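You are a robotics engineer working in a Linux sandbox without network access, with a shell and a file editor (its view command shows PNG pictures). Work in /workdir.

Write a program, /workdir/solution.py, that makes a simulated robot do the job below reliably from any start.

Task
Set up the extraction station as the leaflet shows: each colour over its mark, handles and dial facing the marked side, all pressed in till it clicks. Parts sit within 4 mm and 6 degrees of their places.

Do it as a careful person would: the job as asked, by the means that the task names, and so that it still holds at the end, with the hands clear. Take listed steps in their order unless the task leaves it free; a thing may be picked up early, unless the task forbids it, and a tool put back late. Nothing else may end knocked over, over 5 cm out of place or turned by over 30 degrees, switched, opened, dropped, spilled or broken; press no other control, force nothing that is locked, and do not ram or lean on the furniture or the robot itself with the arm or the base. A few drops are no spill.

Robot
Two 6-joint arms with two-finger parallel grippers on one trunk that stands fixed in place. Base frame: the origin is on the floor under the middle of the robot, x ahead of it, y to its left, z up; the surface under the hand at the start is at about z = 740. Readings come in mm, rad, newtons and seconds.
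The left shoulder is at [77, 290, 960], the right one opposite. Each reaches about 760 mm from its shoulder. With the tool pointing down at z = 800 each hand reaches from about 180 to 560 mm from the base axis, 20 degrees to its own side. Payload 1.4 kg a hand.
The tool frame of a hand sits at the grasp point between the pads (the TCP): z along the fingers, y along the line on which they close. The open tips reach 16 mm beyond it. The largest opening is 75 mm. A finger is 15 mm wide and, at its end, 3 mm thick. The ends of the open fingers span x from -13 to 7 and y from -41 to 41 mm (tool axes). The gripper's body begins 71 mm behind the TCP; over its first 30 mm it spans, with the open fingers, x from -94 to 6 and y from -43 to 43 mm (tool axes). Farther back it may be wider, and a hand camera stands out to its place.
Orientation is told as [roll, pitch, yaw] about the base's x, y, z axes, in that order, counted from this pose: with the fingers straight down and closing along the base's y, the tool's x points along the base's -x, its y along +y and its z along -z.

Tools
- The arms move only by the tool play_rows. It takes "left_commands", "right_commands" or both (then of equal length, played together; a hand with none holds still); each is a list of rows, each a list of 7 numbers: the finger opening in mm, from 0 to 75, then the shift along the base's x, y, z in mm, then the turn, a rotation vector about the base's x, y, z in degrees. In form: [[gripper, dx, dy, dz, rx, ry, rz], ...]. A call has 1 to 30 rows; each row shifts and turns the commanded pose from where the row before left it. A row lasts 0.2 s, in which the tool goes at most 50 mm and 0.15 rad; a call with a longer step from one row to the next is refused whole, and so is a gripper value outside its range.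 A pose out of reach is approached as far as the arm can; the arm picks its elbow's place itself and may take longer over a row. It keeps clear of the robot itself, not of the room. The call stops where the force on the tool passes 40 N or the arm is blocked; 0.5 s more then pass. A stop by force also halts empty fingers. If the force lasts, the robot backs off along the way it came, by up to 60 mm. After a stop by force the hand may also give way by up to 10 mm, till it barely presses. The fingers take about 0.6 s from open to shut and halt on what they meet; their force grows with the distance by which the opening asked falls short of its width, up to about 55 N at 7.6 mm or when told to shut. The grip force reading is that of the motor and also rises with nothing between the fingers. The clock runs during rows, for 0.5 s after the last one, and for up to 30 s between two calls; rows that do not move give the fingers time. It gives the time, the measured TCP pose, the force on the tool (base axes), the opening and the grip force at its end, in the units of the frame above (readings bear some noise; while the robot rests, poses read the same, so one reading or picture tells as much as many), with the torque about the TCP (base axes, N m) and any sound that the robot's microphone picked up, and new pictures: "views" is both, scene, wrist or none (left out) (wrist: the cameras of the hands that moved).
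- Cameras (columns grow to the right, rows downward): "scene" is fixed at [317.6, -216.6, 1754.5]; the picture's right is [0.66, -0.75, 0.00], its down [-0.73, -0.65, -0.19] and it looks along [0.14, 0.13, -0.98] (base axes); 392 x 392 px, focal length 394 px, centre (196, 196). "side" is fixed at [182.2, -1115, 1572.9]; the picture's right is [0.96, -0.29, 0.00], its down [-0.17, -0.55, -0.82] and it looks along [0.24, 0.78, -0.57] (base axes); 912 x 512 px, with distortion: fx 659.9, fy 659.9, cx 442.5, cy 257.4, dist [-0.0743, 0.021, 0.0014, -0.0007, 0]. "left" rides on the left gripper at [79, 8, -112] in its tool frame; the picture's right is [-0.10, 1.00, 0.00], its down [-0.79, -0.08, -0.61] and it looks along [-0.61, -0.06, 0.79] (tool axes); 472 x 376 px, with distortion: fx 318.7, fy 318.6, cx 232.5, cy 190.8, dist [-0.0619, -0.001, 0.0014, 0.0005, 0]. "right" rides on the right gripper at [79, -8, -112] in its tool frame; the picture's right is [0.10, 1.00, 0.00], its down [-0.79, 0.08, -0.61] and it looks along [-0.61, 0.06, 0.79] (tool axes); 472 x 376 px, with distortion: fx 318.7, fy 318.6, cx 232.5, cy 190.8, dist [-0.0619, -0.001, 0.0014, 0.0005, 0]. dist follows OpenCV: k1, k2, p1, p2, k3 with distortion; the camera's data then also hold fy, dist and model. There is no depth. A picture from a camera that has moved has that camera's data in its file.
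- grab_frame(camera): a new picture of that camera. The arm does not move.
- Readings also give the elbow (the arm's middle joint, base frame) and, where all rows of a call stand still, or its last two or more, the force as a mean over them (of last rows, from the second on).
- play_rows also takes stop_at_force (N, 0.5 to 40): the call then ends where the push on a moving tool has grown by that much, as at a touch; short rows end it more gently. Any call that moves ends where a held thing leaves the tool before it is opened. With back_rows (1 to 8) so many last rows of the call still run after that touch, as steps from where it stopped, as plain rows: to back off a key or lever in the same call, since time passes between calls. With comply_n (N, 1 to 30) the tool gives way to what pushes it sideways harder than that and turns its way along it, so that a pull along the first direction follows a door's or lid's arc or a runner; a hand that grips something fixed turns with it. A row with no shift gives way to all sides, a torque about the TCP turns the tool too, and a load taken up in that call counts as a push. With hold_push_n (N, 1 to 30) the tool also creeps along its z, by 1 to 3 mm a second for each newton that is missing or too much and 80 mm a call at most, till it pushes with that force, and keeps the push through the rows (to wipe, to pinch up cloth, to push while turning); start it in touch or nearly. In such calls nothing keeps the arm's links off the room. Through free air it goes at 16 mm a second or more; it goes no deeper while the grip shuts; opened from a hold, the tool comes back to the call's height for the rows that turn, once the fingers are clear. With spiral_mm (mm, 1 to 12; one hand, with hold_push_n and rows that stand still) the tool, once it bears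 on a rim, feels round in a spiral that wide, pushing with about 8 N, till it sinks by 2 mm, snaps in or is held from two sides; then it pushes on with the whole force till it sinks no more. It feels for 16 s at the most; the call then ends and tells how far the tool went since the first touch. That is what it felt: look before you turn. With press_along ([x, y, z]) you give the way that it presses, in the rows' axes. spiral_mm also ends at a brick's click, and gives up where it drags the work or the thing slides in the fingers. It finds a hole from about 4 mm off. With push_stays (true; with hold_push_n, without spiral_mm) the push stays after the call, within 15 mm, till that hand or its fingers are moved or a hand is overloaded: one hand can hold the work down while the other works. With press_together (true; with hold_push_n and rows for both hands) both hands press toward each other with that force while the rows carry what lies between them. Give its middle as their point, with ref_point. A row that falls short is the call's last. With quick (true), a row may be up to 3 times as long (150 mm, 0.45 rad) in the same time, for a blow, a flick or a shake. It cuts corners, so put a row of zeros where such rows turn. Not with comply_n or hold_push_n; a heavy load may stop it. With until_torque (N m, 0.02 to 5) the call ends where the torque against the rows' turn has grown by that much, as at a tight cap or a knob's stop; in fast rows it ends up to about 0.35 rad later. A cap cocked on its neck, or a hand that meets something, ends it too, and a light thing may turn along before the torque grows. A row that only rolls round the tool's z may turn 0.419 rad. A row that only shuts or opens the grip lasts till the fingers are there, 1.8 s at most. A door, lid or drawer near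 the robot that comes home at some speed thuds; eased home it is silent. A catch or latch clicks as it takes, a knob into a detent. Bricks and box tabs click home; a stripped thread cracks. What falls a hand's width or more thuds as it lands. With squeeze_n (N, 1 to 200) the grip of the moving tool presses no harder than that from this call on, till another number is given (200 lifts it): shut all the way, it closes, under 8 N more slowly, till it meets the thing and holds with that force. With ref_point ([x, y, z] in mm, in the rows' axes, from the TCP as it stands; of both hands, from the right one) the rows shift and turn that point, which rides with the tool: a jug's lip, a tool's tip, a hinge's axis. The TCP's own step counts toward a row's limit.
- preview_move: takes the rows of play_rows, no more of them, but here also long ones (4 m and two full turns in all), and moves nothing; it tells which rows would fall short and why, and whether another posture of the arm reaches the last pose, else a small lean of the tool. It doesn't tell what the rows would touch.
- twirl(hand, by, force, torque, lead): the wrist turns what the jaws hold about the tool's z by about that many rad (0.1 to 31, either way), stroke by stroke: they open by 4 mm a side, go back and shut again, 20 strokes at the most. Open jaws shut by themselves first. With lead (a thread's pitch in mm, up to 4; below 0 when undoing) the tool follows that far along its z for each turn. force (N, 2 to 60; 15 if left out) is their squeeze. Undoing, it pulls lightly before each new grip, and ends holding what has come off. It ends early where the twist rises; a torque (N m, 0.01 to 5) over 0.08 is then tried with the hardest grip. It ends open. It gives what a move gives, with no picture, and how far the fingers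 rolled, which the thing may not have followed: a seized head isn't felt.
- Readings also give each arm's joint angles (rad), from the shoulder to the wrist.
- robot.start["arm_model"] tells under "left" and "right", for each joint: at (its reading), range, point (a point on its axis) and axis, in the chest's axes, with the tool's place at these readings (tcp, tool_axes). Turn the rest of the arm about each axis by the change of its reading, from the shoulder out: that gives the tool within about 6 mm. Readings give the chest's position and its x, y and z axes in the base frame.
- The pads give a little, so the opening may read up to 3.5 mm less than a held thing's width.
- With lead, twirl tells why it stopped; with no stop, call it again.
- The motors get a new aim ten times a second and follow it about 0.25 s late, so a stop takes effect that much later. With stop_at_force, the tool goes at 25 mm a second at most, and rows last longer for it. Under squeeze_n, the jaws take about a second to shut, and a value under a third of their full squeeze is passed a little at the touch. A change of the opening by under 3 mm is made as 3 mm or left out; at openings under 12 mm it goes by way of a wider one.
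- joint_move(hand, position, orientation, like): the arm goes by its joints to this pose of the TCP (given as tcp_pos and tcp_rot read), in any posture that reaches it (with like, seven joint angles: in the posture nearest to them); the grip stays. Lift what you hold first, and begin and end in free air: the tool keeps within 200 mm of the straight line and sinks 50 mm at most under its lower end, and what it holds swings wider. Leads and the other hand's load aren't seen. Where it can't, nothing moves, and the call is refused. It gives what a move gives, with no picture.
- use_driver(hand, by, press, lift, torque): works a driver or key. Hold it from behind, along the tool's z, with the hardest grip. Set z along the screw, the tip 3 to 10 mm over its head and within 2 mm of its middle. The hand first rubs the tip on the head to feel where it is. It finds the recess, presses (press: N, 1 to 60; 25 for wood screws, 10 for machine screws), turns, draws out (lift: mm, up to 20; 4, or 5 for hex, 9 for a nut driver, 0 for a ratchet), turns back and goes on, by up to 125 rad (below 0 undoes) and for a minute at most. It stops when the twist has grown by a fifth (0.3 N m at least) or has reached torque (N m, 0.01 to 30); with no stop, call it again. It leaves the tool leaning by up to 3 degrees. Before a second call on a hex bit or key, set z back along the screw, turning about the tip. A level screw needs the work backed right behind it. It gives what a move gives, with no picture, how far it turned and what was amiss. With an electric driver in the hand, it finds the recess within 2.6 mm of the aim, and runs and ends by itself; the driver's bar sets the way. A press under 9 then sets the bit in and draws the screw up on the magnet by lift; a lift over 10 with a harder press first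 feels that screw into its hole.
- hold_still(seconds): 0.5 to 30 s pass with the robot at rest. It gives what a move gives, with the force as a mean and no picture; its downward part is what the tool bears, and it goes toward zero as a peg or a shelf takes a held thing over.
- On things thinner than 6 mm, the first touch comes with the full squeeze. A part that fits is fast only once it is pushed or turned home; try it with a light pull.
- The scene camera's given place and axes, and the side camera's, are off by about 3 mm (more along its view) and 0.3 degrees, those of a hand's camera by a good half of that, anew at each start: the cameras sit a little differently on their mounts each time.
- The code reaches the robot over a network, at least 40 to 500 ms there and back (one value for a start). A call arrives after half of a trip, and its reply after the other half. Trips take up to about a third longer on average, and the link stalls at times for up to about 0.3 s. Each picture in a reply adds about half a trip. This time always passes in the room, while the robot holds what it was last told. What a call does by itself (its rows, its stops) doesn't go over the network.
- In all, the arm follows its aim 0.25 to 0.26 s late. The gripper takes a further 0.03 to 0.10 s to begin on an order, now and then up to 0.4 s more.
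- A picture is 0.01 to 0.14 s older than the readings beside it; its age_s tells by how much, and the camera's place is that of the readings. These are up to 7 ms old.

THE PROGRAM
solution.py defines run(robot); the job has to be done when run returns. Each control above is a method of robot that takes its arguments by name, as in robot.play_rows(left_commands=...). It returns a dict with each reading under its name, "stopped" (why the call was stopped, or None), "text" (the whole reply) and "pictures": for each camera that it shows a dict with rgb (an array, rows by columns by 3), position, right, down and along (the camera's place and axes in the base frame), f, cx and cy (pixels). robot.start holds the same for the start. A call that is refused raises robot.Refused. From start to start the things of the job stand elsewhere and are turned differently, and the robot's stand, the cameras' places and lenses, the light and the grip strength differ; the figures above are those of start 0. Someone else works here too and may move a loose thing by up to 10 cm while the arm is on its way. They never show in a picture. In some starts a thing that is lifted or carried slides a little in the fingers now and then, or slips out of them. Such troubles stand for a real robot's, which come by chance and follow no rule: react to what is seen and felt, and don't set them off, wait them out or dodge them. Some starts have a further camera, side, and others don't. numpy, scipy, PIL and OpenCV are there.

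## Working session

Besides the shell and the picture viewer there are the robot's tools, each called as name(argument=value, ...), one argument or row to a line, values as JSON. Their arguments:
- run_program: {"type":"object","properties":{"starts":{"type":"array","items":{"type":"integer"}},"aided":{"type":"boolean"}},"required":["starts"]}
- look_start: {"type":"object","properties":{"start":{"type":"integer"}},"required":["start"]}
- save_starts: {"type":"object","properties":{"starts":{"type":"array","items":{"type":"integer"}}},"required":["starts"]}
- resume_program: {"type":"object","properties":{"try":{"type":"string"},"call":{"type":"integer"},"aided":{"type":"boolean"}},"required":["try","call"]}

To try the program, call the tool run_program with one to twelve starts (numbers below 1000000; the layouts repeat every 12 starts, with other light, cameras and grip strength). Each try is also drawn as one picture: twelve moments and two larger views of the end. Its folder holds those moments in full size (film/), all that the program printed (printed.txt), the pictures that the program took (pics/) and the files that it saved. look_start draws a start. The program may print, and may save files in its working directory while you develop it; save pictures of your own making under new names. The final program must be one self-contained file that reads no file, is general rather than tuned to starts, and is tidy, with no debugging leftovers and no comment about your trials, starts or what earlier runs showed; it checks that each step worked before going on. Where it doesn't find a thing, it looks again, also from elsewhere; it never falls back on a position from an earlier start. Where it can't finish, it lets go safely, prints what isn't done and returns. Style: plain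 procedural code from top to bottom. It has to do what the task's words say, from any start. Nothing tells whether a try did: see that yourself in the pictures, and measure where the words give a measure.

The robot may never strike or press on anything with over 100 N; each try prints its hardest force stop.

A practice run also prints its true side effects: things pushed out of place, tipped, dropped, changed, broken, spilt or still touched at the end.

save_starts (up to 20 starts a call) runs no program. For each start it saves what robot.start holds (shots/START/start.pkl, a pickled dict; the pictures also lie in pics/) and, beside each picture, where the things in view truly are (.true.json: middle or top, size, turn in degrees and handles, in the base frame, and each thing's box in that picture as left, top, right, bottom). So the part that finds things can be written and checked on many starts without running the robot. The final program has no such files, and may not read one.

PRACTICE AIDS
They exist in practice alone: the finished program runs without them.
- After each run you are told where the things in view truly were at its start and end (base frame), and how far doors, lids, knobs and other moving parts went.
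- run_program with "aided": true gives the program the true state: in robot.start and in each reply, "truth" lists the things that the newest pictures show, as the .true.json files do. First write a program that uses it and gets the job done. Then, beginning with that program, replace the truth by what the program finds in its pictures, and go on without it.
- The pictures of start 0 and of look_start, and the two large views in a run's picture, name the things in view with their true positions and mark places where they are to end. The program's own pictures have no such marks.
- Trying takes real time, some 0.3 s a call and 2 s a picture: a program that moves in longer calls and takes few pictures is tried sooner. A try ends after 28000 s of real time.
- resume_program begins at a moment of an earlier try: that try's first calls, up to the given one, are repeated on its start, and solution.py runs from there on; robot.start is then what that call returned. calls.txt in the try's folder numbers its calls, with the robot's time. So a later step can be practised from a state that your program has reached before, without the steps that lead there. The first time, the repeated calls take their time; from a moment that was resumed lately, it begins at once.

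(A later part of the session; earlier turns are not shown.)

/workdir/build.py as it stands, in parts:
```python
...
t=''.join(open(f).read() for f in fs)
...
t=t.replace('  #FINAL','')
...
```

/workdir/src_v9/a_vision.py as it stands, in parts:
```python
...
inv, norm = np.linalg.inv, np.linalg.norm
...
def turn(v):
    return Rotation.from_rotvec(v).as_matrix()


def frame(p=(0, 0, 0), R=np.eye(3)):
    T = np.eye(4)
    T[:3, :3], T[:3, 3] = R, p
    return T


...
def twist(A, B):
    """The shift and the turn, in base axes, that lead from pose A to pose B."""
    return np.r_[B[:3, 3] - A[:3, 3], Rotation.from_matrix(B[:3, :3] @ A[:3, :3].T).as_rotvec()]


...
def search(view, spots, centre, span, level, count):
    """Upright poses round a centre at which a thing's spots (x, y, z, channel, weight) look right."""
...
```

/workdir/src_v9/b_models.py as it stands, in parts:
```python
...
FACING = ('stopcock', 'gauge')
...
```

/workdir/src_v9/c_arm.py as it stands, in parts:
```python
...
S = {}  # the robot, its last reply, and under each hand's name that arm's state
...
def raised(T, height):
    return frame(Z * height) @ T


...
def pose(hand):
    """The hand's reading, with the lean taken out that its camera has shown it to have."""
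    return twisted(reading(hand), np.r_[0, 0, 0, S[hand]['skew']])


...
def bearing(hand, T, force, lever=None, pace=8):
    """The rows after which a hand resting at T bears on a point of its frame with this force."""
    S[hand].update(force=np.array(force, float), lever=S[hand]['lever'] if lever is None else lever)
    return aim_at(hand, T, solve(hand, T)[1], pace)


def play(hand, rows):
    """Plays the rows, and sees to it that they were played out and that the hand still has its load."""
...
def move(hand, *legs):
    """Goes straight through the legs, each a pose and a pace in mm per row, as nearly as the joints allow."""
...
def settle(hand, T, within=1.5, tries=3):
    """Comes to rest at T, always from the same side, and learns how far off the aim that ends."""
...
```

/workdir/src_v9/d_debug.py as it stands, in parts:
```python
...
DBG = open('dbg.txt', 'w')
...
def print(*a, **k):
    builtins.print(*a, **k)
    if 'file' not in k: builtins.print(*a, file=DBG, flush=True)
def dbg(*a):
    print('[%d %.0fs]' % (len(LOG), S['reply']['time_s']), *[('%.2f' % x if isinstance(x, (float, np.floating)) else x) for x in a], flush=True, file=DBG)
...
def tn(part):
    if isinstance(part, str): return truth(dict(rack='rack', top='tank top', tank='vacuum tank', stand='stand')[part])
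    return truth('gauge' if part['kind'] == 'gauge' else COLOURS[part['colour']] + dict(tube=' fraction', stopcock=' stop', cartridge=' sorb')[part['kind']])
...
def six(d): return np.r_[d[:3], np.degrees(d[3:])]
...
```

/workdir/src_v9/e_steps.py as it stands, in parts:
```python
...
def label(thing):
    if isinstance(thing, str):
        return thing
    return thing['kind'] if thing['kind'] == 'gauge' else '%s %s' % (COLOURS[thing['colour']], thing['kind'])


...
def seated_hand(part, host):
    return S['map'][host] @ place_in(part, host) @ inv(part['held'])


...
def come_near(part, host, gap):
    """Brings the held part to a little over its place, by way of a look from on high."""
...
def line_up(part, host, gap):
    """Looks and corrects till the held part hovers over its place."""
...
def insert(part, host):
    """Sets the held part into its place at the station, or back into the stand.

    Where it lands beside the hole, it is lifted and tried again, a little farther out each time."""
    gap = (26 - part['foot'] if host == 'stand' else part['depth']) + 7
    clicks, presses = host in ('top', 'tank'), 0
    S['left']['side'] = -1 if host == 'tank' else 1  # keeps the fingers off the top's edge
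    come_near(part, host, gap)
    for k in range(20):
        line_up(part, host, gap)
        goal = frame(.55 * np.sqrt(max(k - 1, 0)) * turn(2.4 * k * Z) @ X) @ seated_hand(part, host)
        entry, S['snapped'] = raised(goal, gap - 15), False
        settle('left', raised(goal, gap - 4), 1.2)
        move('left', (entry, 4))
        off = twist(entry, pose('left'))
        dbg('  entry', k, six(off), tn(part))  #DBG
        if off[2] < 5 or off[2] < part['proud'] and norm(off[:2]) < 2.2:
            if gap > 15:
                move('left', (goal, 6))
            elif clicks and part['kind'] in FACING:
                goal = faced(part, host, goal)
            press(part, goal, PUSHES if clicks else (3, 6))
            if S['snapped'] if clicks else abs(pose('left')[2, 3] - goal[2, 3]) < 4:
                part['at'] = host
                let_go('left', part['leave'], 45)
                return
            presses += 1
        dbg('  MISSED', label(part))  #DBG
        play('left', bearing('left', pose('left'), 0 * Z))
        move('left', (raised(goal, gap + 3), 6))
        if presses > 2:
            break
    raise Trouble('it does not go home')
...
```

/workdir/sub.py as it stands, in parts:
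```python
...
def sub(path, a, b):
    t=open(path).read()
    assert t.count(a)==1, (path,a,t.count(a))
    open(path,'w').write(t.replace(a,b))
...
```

```bash
cd /workdir; sed -n '/^\[19 /,/^\[58 /p' runs/038_start76/dbg.txt | grep -v "('gauge', 3)" | cut -c1-170
```

```text
[19 622s] EXP cross 1.50 [0.7 1.1] off 6.49 [([293.0, -160.0, 821.0], 1)] -> 6.99 [([293.0, -160.0, 821.0], 1)]
[21 624s]    follow [ 0.1 -0.4  0.  -0.6 -0.1  0. ] 38.20 [([292.0, -161.0, 827.0], -160.0, 1)]
[21 624s]   see #8 tank [ 389.4 -121.8  756.6] rpy [   0.1    0.1 -158.2] 0.70 96
[21 624s]   see #8 port [ 389.5 -122.5  756.3] rpy [   0.     0.1 -158.2] 0.93 37
[21 624s]   hover off [ 0.7  1.4  0.1 -0.4 -0.6 -0.2]
[22 627s] settle left [-0.8 -0.2 -0.5  0.2  0.1  0.1] bias [ 0.5 -1.5  4.5 -0.6 -0.2  0. ]
[24 633s] EXP cross 1.50 [-0.6  1.1] off 7.21 [([297.0, -163.0, 822.0], 1)] -> 6.61 [([299.0, -166.0, 820.0], 1)]
[26 636s]    follow [-0.  -0.1 -0.  -0.2  0.1 -0. ] 38.20 [([292.0, -160.0, 830.0], -160.0, 1)]
[26 636s]   see #10 tank [ 388.4 -122.4  755.3] rpy [  -0.1   -0.3 -158.5] 0.68 96
[26 636s]   see #10 port [ 388.4 -123.   755. ] rpy [  -0.1   -0.2 -158.5] 0.95 41
[26 636s]   hover off [ 0.1  1.3 -2.9 -0.1 -0.2 -0.4]
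[27 639s] settle left [ 1.   0.3  0.7 -0.3  0.1 -0.2] bias [ 1.2 -1.3  5.  -0.8 -0.1 -0.1]
[29 644s] EXP cross 1.50 [-1.3  0. ] off 5.59 [([293.0, -159.0, 820.0], 1)] -> 6.09 [([293.0, -159.0, 820.0], 1)]
[31 647s]    follow [ 0.  -0.4  0.  -0.6 -0.   0. ] 38.20 [([294.0, -160.0, 828.0], -160.0, 2)]
[31 647s]   see #12 tank [ 389.4 -122.6  756.7] rpy [   0.2   -0.  -158.6] 0.64 86
[31 647s]   see #12 port [ 389.5 -123.1  756.5] rpy [   0.2   -0.  -158.6] 0.82 33
[31 647s]   hover off [-1.8  0.9  0.  -0.6 -0.7 -0.6]
[32 654s] settle left [ 0.7  0.   0.1  0.1 -0.4  0. ] bias [ 1.8 -1.3  5.  -0.7 -0.4 -0.1]
[34 660s] EXP cross 1.50 [-0.7 -1.1] off 4.60 [([293.0, -158.0, 819.0], 1)] -> 5.30 [([293.0, -158.0, 819.0], 1)]
[36 663s]    follow [ 0.2 -0.2  0.  -0.2 -0.2 -0. ] 38.20 [([293.0, -159.0, 832.0], -161.0, 1)]
[36 663s]   see #14 tank [ 389.  -122.1  756.2] rpy [  -0.1   -0.1 -158.6] 0.70 100
[36 663s]   see #14 port [ 389.  -122.6  755.9] rpy [  -0.1   -0.  -158.6] 0.86 37
[36 663s]   hover off [-0.5  0.6 -4.4  0.3 -0.5  0.2]
[37 666s] settle left [-0.9  1.2 -0.4  0.1  0.1  0.1] bias [ 1.1 -0.4  4.8 -0.7 -0.3  0. ]
[38 668s] settle left [ 0.3  0.5 -0.4 -0.1 -0.2  0.1] bias [ 1.4 -0.1  4.5 -0.7 -0.4  0.1]
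[39 670s] EXP cross 1.50 [ 0.7 -1.1] off 1.86 [([292.0, -157.0, 816.0], 1)] -> 1.86 None
[41 672s]    follow [-0.1  0.  -0.   0.   0.2  0.1] 38.20 [([293.0, -158.0, 831.0], -161.0, 0)]
[41 672s]   see #16 tank [ 387.2 -124.2  756.7] rpy [   0.1    0.1 -159. ] 0.63 88
[41 672s]   see #16 port [ 387.1 -124.8  756.4] rpy [   0.1    0.2 -159. ] 0.91 39
[41 672s]   hover off [-0.5 -0.8 -3.2  0.3  0.5 -0.1]
[42 679s] settle left [-0.2 -0.4  0.1 -0.3  0.1 -0.1] bias [ 1.2 -0.3  4.6 -0.9 -0.4 -0. ]
[44 686s] EXP star 2.50 [1.3 0. ] off 7.55 [([292.0, -165.0, 822.0], 1)] -> 4.95 [([291.0, -168.0, 818.0], 2)]
[46 689s]    follow [ 0.1 -0.1  0.  -0.2 -0.1 -0. ] 38.20 [([288.0, -163.0, 828.0], -161.0, 1)]
[46 689s]   no tank in #18
[46 689s]   LOST SIGHT
[47 696s]    follow [ 0.2 -0.1  0.  -0.1 -0.2 -0.1] 38.20 [([264.0, -95.0, 894.0], -161.0, 1)]
[47 696s]   see #19 tank [ 392.3 -121.7  755.7] rpy [   0.5    0.1 -159.3] 0.78 311
[47 696s]   see #19 port [ 391.9 -121.2  755.6] rpy [   0.5    0.1 -159.3] 0.74 32
[48 699s]    follow [-0.1  0.1 -0.   0.   0.2  0. ] 38.20 [([270.0, -164.0, 835.0], -161.0, 0)]
[48 699s]   see #20 tank [ 383.9 -122.7  754.3] rpy [  -1.    -0.9 -159.1] 0.67 78
[48 699s]   see #20 port [ 384.1 -123.1  754.1] rpy [  -1.    -0.8 -159.1] 0.93 34
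[48 699s]   hover off [23.2  5.6 -6.5  0.6  0.8  0.1]
[49 704s] settle left [ 0.9 -0.5 -0.8  0.  -0.2 -0.1] bias [ 1.8 -0.7  4.  -0.9 -0.5 -0.1]
[49 704s]    follow [ 0.1 -0.   0.  -0.  -0.1  0. ] 38.20 [([289.0, -159.0, 830.0], -161.0, 1)]
[49 704s]   see #21 tank [ 389.6 -122.3  755.8] rpy [   0.3    0.6 -158.6] 0.57 80
[49 704s]   see #21 port [ 389.6 -122.9  755.5] rpy [   0.3    0.6 -158.5] 0.95 39
[49 704s]   hover off [ 3.2  0.1 -2.6 -0.  -1.   0.4]
[50 711s] settle left [-0.4  0.4  0.5  0.2  0.2  0. ] bias [ 1.6 -0.4  4.3 -0.8 -0.4 -0.1]
[52 718s] EXP star 2.50 [0.7 1.1] off 9.13 [([295.0, -164.0, 822.0], 1)] -> 3.43 [([293.0, -168.0, 815.0], 1)]
[54 720s]    follow [-0.1 -0.1  0.  -0.1  0.1  0. ] 38.20 [([291.0, -162.0, 828.0], -161.0, 0)]
[54 720s]   see #23 tank [ 389.8 -122.4  756.8] rpy [   0.5    0.2 -158.7] 0.59 83
[54 720s]   see #23 port [ 389.8 -123.1  756.4] rpy [   0.4    0.3 -158.7] 0.93 40
[54 720s]   hover off [ 1.3  3.7 -0.3 -0.  -0.2 -0.1]
[55 728s] settle left [ 0.1  1.2 -0.2  0.2  0.1  0.1] bias [ 1.7  0.4  4.2 -0.7 -0.3 -0. ]
[57 734s] EXP star 2.50 [-0.6  1.1] off 6.51 [([294.0, -159.0, 821.0], 0)] -> 6.21 [([293.0, -159.0, 820.0], 1)]
[59 736s]    follow [ 0.1 -0.7  0.1 -0.9 -0.2  0.1] 38.20 [([292.0, -161.0, 828.0], -161.0, 1)]
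[59 736s]   see #25 tank [ 388.3 -121.7  755.7] rpy [  -0.4   -0.4 -158.2] 0.56 77
[59 736s]   see #25 port [ 388.  -122.2  755.5] rpy [  -0.5   -0.4 -158.2] 0.85 34
[59 736s]   hover off [ 0.2  1.4 -0.3 -0.6 -0.1  0.3]
[60 743s] settle left [ 0.7  0.1  1.1 -0.1 -0.3 -0.1] bias [ 2.1  0.5  4.9 -0.7 -0.5 -0.1]
[62 750s] EXP star 2.50 [-1.3  0. ] off 5.17 [([293.0, -159.0, 820.0], 1)] -> 1.27 [([293.0, -158.0, 815.0], 1)]
[64 752s]    follow [-0.  -0.3  0.  -0.4  0.1  0.1] 38.20 [([295.0, -160.0, 832.0], -160.0, 1)]
[64 752s]   see #27 tank [ 389.8 -122.8  757. ] rpy [   0.3    0.2 -158.6] 0.62 87
[64 752s]   see #27 port [ 389.7 -123.3  756.7] rpy [   0.3    0.2 -158.6] 0.86 37
[64 752s]   hover off [-2.5  0.6 -4.6 -0.5  0.  -0.5]
[65 760s] settle left [ 0.3 -1.9 -0.7  0.   0.3  0. ] bias [ 2.4 -0.9  4.5 -0.7 -0.3 -0.1]
[66 762s] settle left [-0.3  0.7 -0.1 -0.   0.   0.1] bias [ 2.2 -0.4  4.4 -0.7 -0.3 -0. ]
[67 763s] EXP star 2.50 [-0.7 -1.1] off 0.68 [([292.0, -158.0, 815.0], 1)] -> 0.68 None
[69 766s]    follow [ 0.2 -0.  -0.  -0.  -0.2 -0. ] 38.20 [([293.0, -159.0, 831.0], -161.0, 1)]
[69 766s]   see #29 tank [ 388.4 -122.2  756.2] rpy [   0.1   -0.2 -158.9] 0.62 86
[69 766s]   see #29 port [ 388.4 -122.8  755.9] rpy [   0.1   -0.2 -158.9] 0.81 35
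[69 766s]   hover off [-1.3  0.5 -3.5  0.2 -0.1  0. ]
[70 773s] settle left [-0.1  0.4  0.2  0.2 -0.4 -0.1] bias [ 2.1 -0.   4.6 -0.6 -0.6 -0.1]
[71 774s] EXP star 2.50 [ 0.7 -1.1] off 0.87 [([292.0, -158.0, 815.0], 0)] -> 0.87 None
[73 777s]    follow [-0.1 -0.1 -0.  -0.1  0.2  0. ] 38.20 [([294.0, -160.0, 830.0], -161.0, 0)]
[73 777s]   see #31 tank [ 388.6 -122.1  756.8] rpy [  -0.     0.1 -158.7] 0.61 83
[73 777s]   see #31 port [ 388.6 -122.8  756.5] rpy [  -0.     0.2 -158.7] 0.91 39
[73 777s]   hover off [-2.   0.8 -2.6 -0.1  0.3  0.3]
[74 785s] settle left [ 0.8  0.3 -0.8  0.   0.1 -0. ] bias [ 2.6  0.2  4.  -0.6 -0.5 -0.1]
[76 790s] EXP x 2.50 [1.3 0. ] off 5.89 [([292.0, -159.0, 820.0], 0)] -> 5.19 [([293.0, -159.0, 820.0], 0)]
[78 793s]    follow [ 0.1 -0.5  0.  -0.7 -0.1  0. ] 38.20 [([294.0, -161.0, 831.0], -161.0, 1)]
[78 793s]   see #33 tank [ 388.2 -122.7  756.5] rpy [   0.1   -0.1 -158.8] 0.56 77
[78 793s]   see #33 port [ 388.2 -123.2  756.2] rpy [   0.1   -0.1 -158.8] 0.93 40
[78 793s]   hover off [-1.5  2.5 -2.9 -0.6 -0.1 -0.3]
[79 801s] settle left [-1.5  0.2  0.3 -0.3  0.   0. ] bias [ 1.6  0.3  4.2 -0.8 -0.5 -0.1]
[80 803s] settle left [ 0.8 -0.6  0.1  0.1  0.1 -0.1] bias [ 2.1 -0.1  4.3 -0.8 -0.4 -0.2]
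[82 809s] EXP x 2.50 [0.7 1.1] off 5.23 [([292.0, -159.0, 820.0], 0)] -> 5.03 [([293.0, -159.0, 819.0], 1)]
[84 811s]    follow [ 0.1 -0.3  0.  -0.4 -0.1  0.1] 38.20 [([293.0, -161.0, 830.0], -161.0, 1)]
[84 811s]   see #35 tank [ 388.  -122.5  755.7] rpy [  -0.5   -0.5 -158.8] 0.63 85
[84 811s]   see #35 port [ 388.2 -123.1  755.4] rpy [  -0.5   -0.4 -158.8] 0.91 39
[84 811s]   hover off [-0.6  1.3 -2.5 -0.   0.2 -0.3]
[85 818s] settle left [-0.4  2.  -1.   0.1 -0.1  0.2] bias [ 1.8  1.3  3.6 -0.7 -0.5 -0. ]
[86 821s] settle left [ 0.2 -0.5 -1.4 -0.3 -0.2 -0.1] bias [ 2.   1.   2.6 -0.9 -0.6 -0.1]
[88 826s] EXP x 2.50 [-0.6  1.1] off 5.77 [([294.0, -160.0, 820.0], 2)] -> 5.67 [([294.0, -160.0, 820.0], 2)]
[90 829s]    follow [ 0.1 -0.9  0.1 -1.1 -0.1 -0.2] 38.20 [([295.0, -160.0, 828.0], -161.0, 2)]
[90 829s]   see #37 tank [ 390.2 -122.5  756.4] rpy [   0.     0.  -158.6] 0.65 86
[90 829s]   see #37 port [ 390.1 -123.   756.2] rpy [   0.     0.1 -158.6] 0.84 36
[90 829s]   hover off [-2.4  1.3 -0.7 -1.1 -0.5  0.3]
[91 832s] settle left [0.6 0.5 2.1 0.3 0.1 0. ] bias [ 2.4  1.3  4.1 -0.7 -0.6 -0.1]
[93 838s] EXP x 2.50 [-1.3  0. ] off 6.60 [([295.0, -159.0, 821.0], 1)] -> 6.60 [([295.0, -159.0, 821.0], 1)]
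[95 840s]    follow [-0.  -0.6  0.  -0.8  0.  -0. ] 38.20 [([295.0, -157.0, 828.0], -160.0, 2)]
[95 840s]   see #39 tank [ 389.3 -123.1  756.5] rpy [   0.1   -0.1 -158.7] 0.62 76
[95 840s]   see #39 port [ 389.5 -123.5  756.2] rpy [   0.1   -0.1 -158.7] 0.82 32
[95 840s]   hover off [-2.9 -2.3 -0.3 -0.9 -0.4 -0.6]
[96 847s] settle left [-0.1  0.6  0.2  0.1 -0.1 -0.1] bias [ 2.3  1.8  4.2 -0.6 -0.6 -0.2]
[97 848s] EXP x 2.50 [-0.7 -1.1] off 1.17 [([293.0, -158.0, 815.0], 1)] -> 1.17 None
[99 851s]    follow [-0.  -0.1 -0.  -0.2  0.   0.1] 38.20 [([296.0, -160.0, 832.0], -160.0, 1)]
[99 851s]   see #41 tank [ 387.7 -124.2  756.8] rpy [  -0.1    0.1 -158.9] 0.65 86
[99 851s]   see #41 port [ 387.8 -124.8  756.6] rpy [  -0.1    0.2 -158.9] 0.88 37
[99 851s]   hover off [-3.  -0.  -4.7  0.1  0.1  0.1]
[100 854s] settle left [-0.1 -0.6 -1.2 -0.3  0.1 -0.1] bias [ 2.2  1.4  3.4 -0.8 -0.6 -0.3]
[102 860s] EXP x 2.50 [ 0.7 -1.1] off 5.10 [([292.0, -159.0, 820.0], 1)] -> 4.60 [([293.0, -159.0, 819.0], 1)]
[104 863s]    follow [ 0.1 -0.5 -0.  -0.8 -0.1  0.1] 38.20 [([289.0, -161.0, 832.0], -161.0, 1)]
[104 863s]   see #43 tank [ 386.6 -124.4  756.5] rpy [  -0.1   -0.2 -158.8] 0.63 84
[104 863s]   see #43 port [ 386.6 -125.1  756.3] rpy [  -0.1   -0.2 -158.8] 0.86 36
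[104 863s]   hover off [ 3.3  1.1 -4.2 -0.3  0.2  0.6]
[105 870s] settle left [ 1.3  1.1 -0.6  0.2 -0.  -0.1] bias [ 3.1  2.1  3.  -0.7 -0.6 -0.3]
[106 872s] settle left [-0.3  0.3 -0.7  0.  -0.   0.2] bias [ 2.9  2.3  2.5 -0.7 -0.6 -0.2]
[108 878s] EXP y 2 [1.3 0. ] off 6.96 [([294.0, -165.0, 822.0], 1)] -> 8.06 [([294.0, -166.0, 822.0], 2)]
[110 880s]    follow [ 0.  -0.1 -0.  -0.1 -0.1  0. ] 38.20 [([290.0, -162.0, 830.0], -161.0, 1)]
[110 880s]   see #45 tank [ 386.5 -124.   756.7] rpy [  -0.3   -0.2 -158.7] 0.65 87
[110 880s]   see #45 port [ 386.6 -124.7  756.5] rpy [  -0.3   -0.1 -158.7] 0.88 38
[110 880s]   hover off [ 2.8  1.6 -2.4  0.5  0.1  0.5]
[111 888s] settle left [ 0.2 -0.9 -0.2 -0.2  0.  -0.3] bias [ 3.1  1.6  2.4 -0.8 -0.6 -0.4]
[113 893s] EXP y 2 [0.7 1.1] off 6.98 [([293.0, -166.0, 822.0], 1)] -> 7.88 [([294.0, -168.0, 821.0], 2)]
[115 895s]    follow [ 0.1 -0.  -0.  -0.  -0.1 -0.1] 38.20 [([292.0, -163.0, 830.0], -160.0, 2)]
[115 895s]   see #47 tank [ 387.8 -125.5  757. ] rpy [   0.6    0.1 -159.1] 0.63 84
[115 895s]   see #47 port [ 387.8 -126.3  756.7] rpy [   0.6    0.2 -159.1] 0.90 38
[115 895s]   hover off [ 0.   2.7 -2.4  0.1 -0.6 -0.2]
[116 903s] settle left [-0.1 -0.5  0.2  0.2 -0.1  0.2] bias [ 3.1  1.3  2.6 -0.7 -0.7 -0.2]
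[118 909s] EXP y 2 [-0.6  1.1] off 7.28 [([295.0, -165.0, 822.0], 2)] -> 6.28 [([297.0, -167.0, 819.0], 2)]
[120 911s]    follow [ 0.   0.1  0.   0.1 -0.  -0.1] 38.20 [([295.0, -164.0, 831.0], -161.0, 1)]
[120 911s]   see #49 tank [ 386.5 -124.8  756.5] rpy [  -0.2   -0.2 -159.1] 0.67 89
[120 911s]   see #49 port [ 386.5 -125.4  756.3] rpy [  -0.2   -0.2 -159.1] 0.85 35
[120 911s]   hover off [-1.8  3.5 -2.8  0.6  0.6  0.5]
[121 914s] settle left [ 1.3  1.2 -0.3 -0.1  0.1 -0.2] bias [ 4.   2.1  2.3 -0.8 -0.6 -0.3]
[122 917s] settle left [-1.5 -1.9  0.3  0.1  0.   0.1] bias [ 2.9  0.8  2.5 -0.7 -0.6 -0.3]
[123 920s] settle left [-0.2 -0.   0.2 -0.1 -0.  -0. ] bias [ 2.7  0.8  2.6 -0.8 -0.6 -0.3]
[125 925s] EXP y 2 [-1.3  0. ] off 5.45 [([292.0, -160.0, 820.0], 1)] -> 6.25 [([293.0, -160.0, 820.0], 1)]
[127 927s]    follow [ 0.1 -0.4 -0.  -0.6 -0.2 -0.2] 38.20 [([294.0, -162.0, 829.0], -160.0, 2)]
[127 927s]   see #51 tank [ 386.6 -124.1  756.6] rpy [  -0.4   -0.3 -158.8] 0.63 84
[127 927s]   see #51 port [ 386.7 -124.3  756.5] rpy [  -0.4   -0.3 -158.8] 0.79 34
[127 927s]   hover off [-1.   2.4 -1.1  0.2 -0.2  0.4]
[128 935s] settle left [ 0.  -0.2  1.2  0.3  0.   0.3] bias [ 2.8  0.6  3.5 -0.6 -0.6 -0.1]
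[129 936s] EXP y 2 [-0.7 -1.1] off 3.60 [([293.0, -159.0, 819.0], 1)] -> 3.60 None
[131 939s]    follow [ 0.  -0.1 -0.  -0.3 -0.  -0.1] 38.20 [([293.0, -161.0, 831.0], -160.0, 2)]
[131 939s]   see #53 tank [ 389.  -124.2  757.4] rpy [   0.4    0.3 -158.8] 0.64 85
[131 939s]   see #53 port [ 389.1 -124.9  757.1] rpy [   0.4    0.3 -158.8] 0.88 37
[131 939s]   hover off [-0.6  1.1 -3.7 -0.1 -0.5 -0.4]
[132 946s] settle left [-0.4 -0.1 -0.3  0.  -0.1 -0.2] bias [ 2.5  0.6  3.3 -0.6 -0.7 -0.3]
[134 951s] EXP y 2 [ 0.7 -1.1] off 5.48 [([292.0, -160.0, 820.0], 1)] -> 6.38 [([293.0, -159.0, 820.0], 1)]
```

```bash
cd /workdir; cat > src/x_feel.py <<'EOF'


def tt(part):
    a = S['robot'].grab_frame(camera='left')
    return [(*[int(x) for x in t['centre']], t['tilt']) for t in a['truth'] if t['name'].endswith(label(part))]


def insert(part, host):
    gap = part['depth'] + 7
    S['left']['side'] = -1 if host == 'tank' else 1
    come_near(part, host, gap)
    R = S['map'][host][:3, :3]
    for force, r in EXPERIMENT:
        for k in range(8):
            line_up(part, host, gap)
            d = 1.2 * turn((k - 1) * np.pi / 5 * Z) @ X
            goal = frame(R @ d) @ seated_hand(part, host)
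            entry, S['snapped'] = raised(goal, gap - 15), False
            settle('left', raised(goal, gap - 4), 1.2)
            move('left', (entry, 4))
            off = twist(entry, pose('left'))
            out = [off[:3], tt(part)]
            if off[2] > 4.5:
                rest = raised(seated_hand(part, host), min(off[2], 6))
                play('left', bearing('left', rest, -force * Z, part['held'][:3, 3]))
                out += ['|', twist(entry, pose('left'))[2], tt(part)]
                for ways in ([-Y, Y, -Y, 0 * Y], [X, -X, 0 * X]):
                    if twist(entry, pose('left'))[2] > 3.5:
                        move('left', *[(frame(r * R @ e) @ rest, 1.5) for e in ways])
                        out += ['|', twist(entry, pose('left'))[2], tt(part)]
            dbg('EXP', force, r, d[:2], *out)
            play('left', bearing('left', pose('left'), 0 * Z))
            move('left', (raised(goal, gap + 3), 6))
    raise SystemExit


EXPERIMENT = [(2.5, 1.5), (4, 1.5), (3, 2.5)]
_go = run
def run(robot):
    try: _go(robot)
    except SystemExit: pass
EOF
python3 build.py e_steps.py,x_feel.py runs/035_start76/state_red_cartridge.pkl; for r in 031 035; do for d in runs/${r}_*; do echo $d $(grep "approach stand" $d/dbg.txt | awk '{printf "%d ", $6}') miss: $(grep -c "MISSED.*stop" $d/dbg.txt) $(grep -c "MISSED.*cart" $d/dbg.txt) $(grep -c "MISSED.*gauge" $d/dbg.txt); done; done
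```

```text
1515 lines
runs/031_start58 20 35 30 20 25 30 25 30 35 35 miss: 0 0 0
runs/031_start59 20 30 35 20 25 35 25 35 40 35 miss: 1 0 0
runs/031_start60 25 25 35 30 30 20 25 30 25 30 35 35 miss: 0 0 0
runs/031_start61 30 30 30 30 35 35 30 25 30 35 35 35 30 35 40 25 25 miss: 2 0 0
runs/031_start62 25 30 35 20 30 35 30 30 35 40 25 30 miss: 2 2 0
runs/031_start63 20 20 25 30 15 20 25 25 30 25 30 30 35 25 miss: 6 0 0
runs/031_start64 25 25 40 35 35 25 30 35 30 30 30 35 30 40 35 40 35 miss: 0 0 0
runs/031_start65 20 25 20 30 20 25 30 25 25 25 30 35 15 miss: 0 0 0
runs/031_start66 20 20 25 30 20 20 25 30 25 30 30 35 25 miss: 0 0 0
runs/031_start67 25 25 25 35 30 35 30 30 30 25 25 30 30 30 30 30 30 30 35 40 miss: 2 0 0
runs/031_start68 20 25 25 30 20 25 30 25 30 35 25 miss: 0 0 0
runs/031_start69 20 20 30 30 20 20 25 30 25 30 35 30 miss: 0 0 0
runs/035_start76 25 25 25 40 35 35 25 30 25 35 30 30 30 35 30 40 40 miss: 5 0 1
runs/035_start78 25 25 30 35 35 25 30 30 35 30 30 35 40 30 miss: 2 0 0
```

resume_program(
  try="035_start76",
  call=330,
  aided=true,
)

```text
start 76: the program ran to its end; ended at 937 s after 187 calls; force stops 0; side effects: none; picture: runs/039_start76/film.png
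truly, at the start (base frame, mm): vacuum tank middle [538.0, -139.0, 786.0], turned -92.0 degrees; collecting rack middle [374.0, -381.0, 780.0], turned -122.0 degrees; tank top middle [583.0, -374.0, 758.0], turned -78.0 degrees; red fraction tube middle [560.0, 89.0, 789.0], turned -82.0 degrees; yellow fraction tube middle [566.0, 45.0, 789.0], turned -82.0 degrees; blue fraction tube middle [554.0, 132.0, 789.0], turned -82.0 degrees; vacuum gauge middle [603.0, 95.0, 788.0], turned -82.0 degrees; red stopcock middle [474.0, 33.0, 775.0], turned -82.0 degrees; red sorbent cartridge middle [522.0, 39.0, 777.0], turned -82.0 degrees; yellow stopcock middle [462.0, 120.0, 775.0], turned -82.0 degrees; yellow sorbent cartridge middle [516.0, 83.0, 777.0], turned -82.0 degrees; blue stopcock middle [468.0, 77.0, 775.0], turned -82.0 degrees; blue sorbent cartridge middle [510.0, 127.0, 777.0], turned -82.0 degrees; knurled ring nut middle [440.0, 219.0, 765.0], turned -90.0 degrees; stator middle [430.0, 297.0, 751.0], turned -90.0 degrees; cartridge stand middle [538.0, 86.0, 753.0], turned -82.0 degrees
truly, at the end (base frame, mm): vacuum tank middle [343.0, 155.0, 786.0], turned -86.0 degrees; collecting rack middle [344.0, 164.0, 786.0], turned -86.0 degrees; tank top middle [343.0, 163.0, 838.0], turned -86.0 degrees; vacuum gauge middle [351.0, 50.0, 814.0], turned -86.0 degrees; red stopcock middle [336.0, 211.0, 867.0], turned -86.0 degrees; red sorbent cartridge middle [340.0, 210.0, 909.0], turned -84.0 degrees; yellow stopcock middle [339.0, 163.0, 867.0], turned -85.0 degrees; yellow sorbent cartridge middle [343.0, 163.0, 909.0], turned -85.0 degrees; blue stopcock middle [342.0, 115.0, 867.0], turned -86.0 degrees; blue sorbent cartridge middle [344.0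, 118.0, 911.0], turned -83.0 degrees; knurled ring nut middle [440.0, 219.0, 765.0], turned -90.0 degrees; stator middle [430.0, 297.0, 751.0], turned -90.0 degrees; trap column middle [508.0, 270.0, 747.0], turned -90.0 degrees; cartridge stand middle [538.0, 91.0, 753.0], turned -84.0 degrees; waste vial middle [565.0, 250.0, 764.0], turned -90.0 degrees
Trouble with the gauge: what the left hand held slipped out.
Trouble with the gauge: the tank is nowhere to be seen.
Trouble with the gauge: the tank is nowhere to be seen.
Trouble with the gauge: the tank is nowhere to be seen.
Not done: gauge.
```

```bash
cd /workdir; grep -E "EXP|Trouble" runs/039_start76/dbg.txt | cut -c1-220
```

```text
[10 601s] EXP 2.50 1.50 [ 1.  -0.7] [ 0.9 -0.2  1.3] [(292, -158, 815, 1)]
[17 615s] EXP 2.50 1.50 [1.2 0. ] [ 2.  -3.3  7.6] [(292, -164, 822, 1)] | 7.03 [(292, -164, 822, 1)] | 7.13 [(292, -163, 822, 1)] | 7.23 [(292, -163, 822, 1)]
[24 629s] EXP 2.50 1.50 [1.  0.7] [-0.4  0.1  5.5] [(292, -159, 820, 1)] | 0.67 [(292, -158, 815, 1)]
[31 644s] EXP 2.50 1.50 [0.4 1.1] [ 2.8 -3.4  7.4] [(293, -165, 822, 1)] | 7.13 [(293, -166, 822, 1)] | 7.53 [(292, -164, 822, 1)] | 7.23 [(292, -164, 822, 1)]
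[38 658s] EXP 2.50 1.50 [-0.4  1.1] [-0.4  0.9  5. ] [(293, -159, 820, 1)] | -0.02 [(293, -158, 815, 1)]
[44 669s] EXP 2.50 1.50 [-1.   0.7] [-0.3 -0.6  7.5] [(293, -160, 821, 1)] | 1.91 [(292, -157, 815, 1)]
[49 683s] EXP 2.50 1.50 [-1.2  0. ] [-0.4  0.1  4.8] [(293, -158, 819, 1)] | 0.16 [(293, -158, 815, 1)]
[54 693s] EXP 2.50 1.50 [-1.  -0.7] [-1.1 -0.2  0.9] [(292, -158, 815, 1)]
[59 702s] EXP 4 1.50 [ 1.  -0.7] [ 0.3 -0.2  0.6] [(292, -158, 815, 0)]
[64 711s] EXP 4 1.50 [1.2 0. ] [ 0.2 -0.1  6. ] [(292, -159, 820, 1)] | 0.29 [(292, -158, 815, 1)]
[73 732s] EXP 4 1.50 [1.  0.7] [ 2.9 -3.6  7.6] [(294, -165, 822, 1)] | 6.36 [(294, -166, 822, 1)] | 6.86 [(294, -163, 822, 1)] | 6.76 [(293, -164, 822, 1)]
[79 748s] EXP 4 1.50 [0.4 1.1] [0.4 0.4 6.7] [(293, -159, 820, 1)] | -0.32 [(292, -157, 814, 1)]
Trouble with the gauge: what the left hand held slipped out.
Trouble with the gauge: the tank is nowhere to be seen.
Trouble with the gauge: the tank is nowhere to be seen.
Trouble with the gauge: the tank is nowhere to be seen.
```

```bash
cd /workdir; sed -n '/^\[77 /,$p' runs/039_start76/dbg.txt | grep -v "('gauge', 3)" | cut -c1-170 | head -24; cat > an34.py <<'EOF'
import glob,re,sys,collections
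# at which push does the snap come
c=collections.Counter()
for d in sorted(sum([glob.glob('runs/%s_start*'%r) for r in sys.argv[1:]],[])):
    L=open(d+'/dbg.txt').read().split('\n');part=None
    for j,l in enumerate(L):
        m=re.match(r'\[(\d+) .*grip (\w+ (stopcock|cartridge|tube)|gauge)',l)
        if m: part=m.group(2).split()[-1]
        if 'snap' in l:
            m=re.search(r'push (\d+)',L[j+1]); c[part,m.group(1) if m else L[j+1].split(']')[1][:12]]+=1
for k in sorted(c): print(k,c[k])
EOF
python3 an34.py 029 030 031 035
```

```text
[77 745s] settle left [ 1.   0.2 -0.1  0.1  0.  -0.1] bias [ 2.5  1.5  4.1 -0.6 -0.3  0. ]
[79 748s]    ! None ['heard: snap']
[79 748s] EXP 4 1.50 [0.4 1.1] [0.4 0.4 6.7] [(293, -159, 820, 1)] | -0.32 [(292, -157, 814, 1)]
[81 752s]    follow [ 0.   1.5 -0.1  1.9 -0.1 -0.3] 38.50 [([291.0, -155.0, 815.0], -162.0, 0)]
[81 752s]   see #18 tank [ 387.2 -124.7  757.9] rpy [   0.5   -0.4 -159.7] 0.50 43
[81 752s]   see #18 port [ 387.3 -124.8  757.9] rpy [   0.5   -0.3 -159.7] 0.74 23
[81 752s]   hover off [ 0.4 -0.9 14.  -0.3  0.3 -0.1]
[82 760s] settle left [ 8.2 -8.1 15.1 -3.5 -1.4 -0.4] bias [ 7.  -4.2  9.  -1.7 -1.3 -0.2]
[82 760s]    follow [-0.3  2.5 -0.2  3.3  0.4 -0. ] 38.50 [([280.0, -149.0, 816.0], -162.0, 1)]
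[82 760s]   see #19 tank [ 378.6 -114.2  757.6] rpy [  -0.1   -0.2 -158.7] 0.59 51
[82 760s]   see #19 port [ 378.3 -114.5  757.4] rpy [  -0.1   -0.2 -158.7] 0.90 27
[82 760s]   hover off [ 0.3 -0.9 14.4 -0.5  0.3  0.7]
[83 767s] settle left [11.3 -5.3 12.  -3.  -2.1 -0.4] bias [ 7.  -7.   9.  -1.7 -1.7 -0.5]
[83 767s]    follow [-0.   1.  -0.1  1.3  0.1  0.5] 38.50 [([268.0, -143.0, 819.0], -161.0, 2)]
[83 767s]   see #20 tank [ 364.7 -103.9  760.3] rpy [  -1.9   -0.3 -157.1] 0.60 55
[83 767s]   see #20 port [ 364.4 -104.4  760.1] rpy [  -1.9   -0.2 -157.1] 0.77 24
[83 767s]   hover off [ 0.1 -1.  14.6 -0.1 -0.5  0.8]
[84 776s] settle left [14.8 -7.  10.1 -3.6 -3.3 -0.5] bias [ 7.  -7.   9.  -1.7 -1.7 -0.8]
[84 776s]    follow [-0.1  1.4 -0.1  1.9  0.1  0.2] 38.50 [([252.0, -136.0, 824.0], -159.0, 5)]
[84 776s]   no tank in #21
[84 776s]   LOST SIGHT
[85 783s]    follow [-0.1  0.5 -0.   0.8  0.1  0. ] 38.50 [([216.0, -67.0, 864.0], -160.0, 10)]
[85 783s]   no tank in #22
[85 783s]    follow [ 0.4  0.9 -0.2  1.2 -0.6 -0.1] 38.50 [([216.0, -67.0, 864.0], -160.0, 10)]
('cartridge', '10') 57
('cartridge', '13') 38
('cartridge', '16') 16
('gauge', '10') 4
('gauge', '13') 26
('gauge', '16') 7
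('stopcock', '10') 2
('stopcock', '13') 99
('stopcock', '16') 7
('stopcock', '19') 2
('stopcock', '5') 1
```

```bash
cd /workdir; python3 - <<'EOF'
exec(open('/workdir/sub.py').read())
sub(E,'''        dbg('  entry', k, six(off), tn(part))  #DBG
        if off[2] < 5 or off[2] < part['proud'] and norm(off[:2]) < 2.2:
            if gap > 15:
                move('left', (goal, 6))
            elif clicks and part['kind'] in FACING:
''','''        dbg('  entry', k, six(off), tn(part))  #DBG
        if part['kind'] in FACING and off[2] > 4.5 and norm(off[:2]) < 2.2:
            play('left', bearing('left', raised(entry, min(off[2], 6)), -2.5 * Z, part['held'][:3, 3]))
            off = twist(entry, pose('left'))
            dbg('  eased', six(off), tn(part))  #DBG
        if S['snapped'] or off[2] < 5 or off[2] < part['proud'] and norm(off[:2]) < 2.2:
            if gap > 15:
                move('left', (goal, 6))
            elif clicks and part['kind'] in FACING and not S['snapped']:
''')
sub(E,'''    Where it lands beside the hole, it is lifted and tried again, a little farther out each time."""''',
'''    Where it catches on the hole's lip, a light push with no side force lets it slide in.
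    Where it lands beside the hole, it is lifted and tried again, a little farther out each time."""''')
EOF
python3 build.py e_steps.py; cat summ.py
```

```text
1479 lines
import sys,re,glob
import numpy as np
for d in sys.argv[1:]:
  for f in sorted(glob.glob('runs/%s*/dbg.txt'%d) or glob.glob('runs/%s*/printed.txt'%d)):
    print('=====',f)
    for l in open(f):
        l=l.rstrip()
        if 'follow' in l:
            v=np.array(re.search(r'follow \[(.*?)\]',l).group(1).split(),float)
            if np.abs(v[:3]).max()>.8 or np.abs(v[3:]).max()>1.2: print(l[:200])
        elif re.search(r'\] held \[',l):
            v=np.array(re.search(r'held \[(.*?)\]',l).group(1).split(),float)
            if np.abs(v[:3]).max()>4 or np.abs(v[3:]).max()>2: print(l[:200])
        elif 'sits' in l and 'Trouble' not in l:
            v=np.array(re.search(r'\[([^\[\]]*)\] (0\.\d+|1\.00)',l).group(1).split(),float); sh=float(re.search(r'\] (0\.\d+|1\.00)',l).group(1))
            if np.abs(v[:3]).max()>2 or np.abs(v[3:]).max()>2.5 or sh<.55: print(l[:200])
        elif re.search(r'Trouble|NOT SEEN|MISSED|SLIP| no \w+ in|Not done|set up|tank goal|set down|drawn|Error|Traceback|=====|rel |fallen|lying|found',l) or ' ! ' in l and "['heard: snap']" not in l: print(l[:200])
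```

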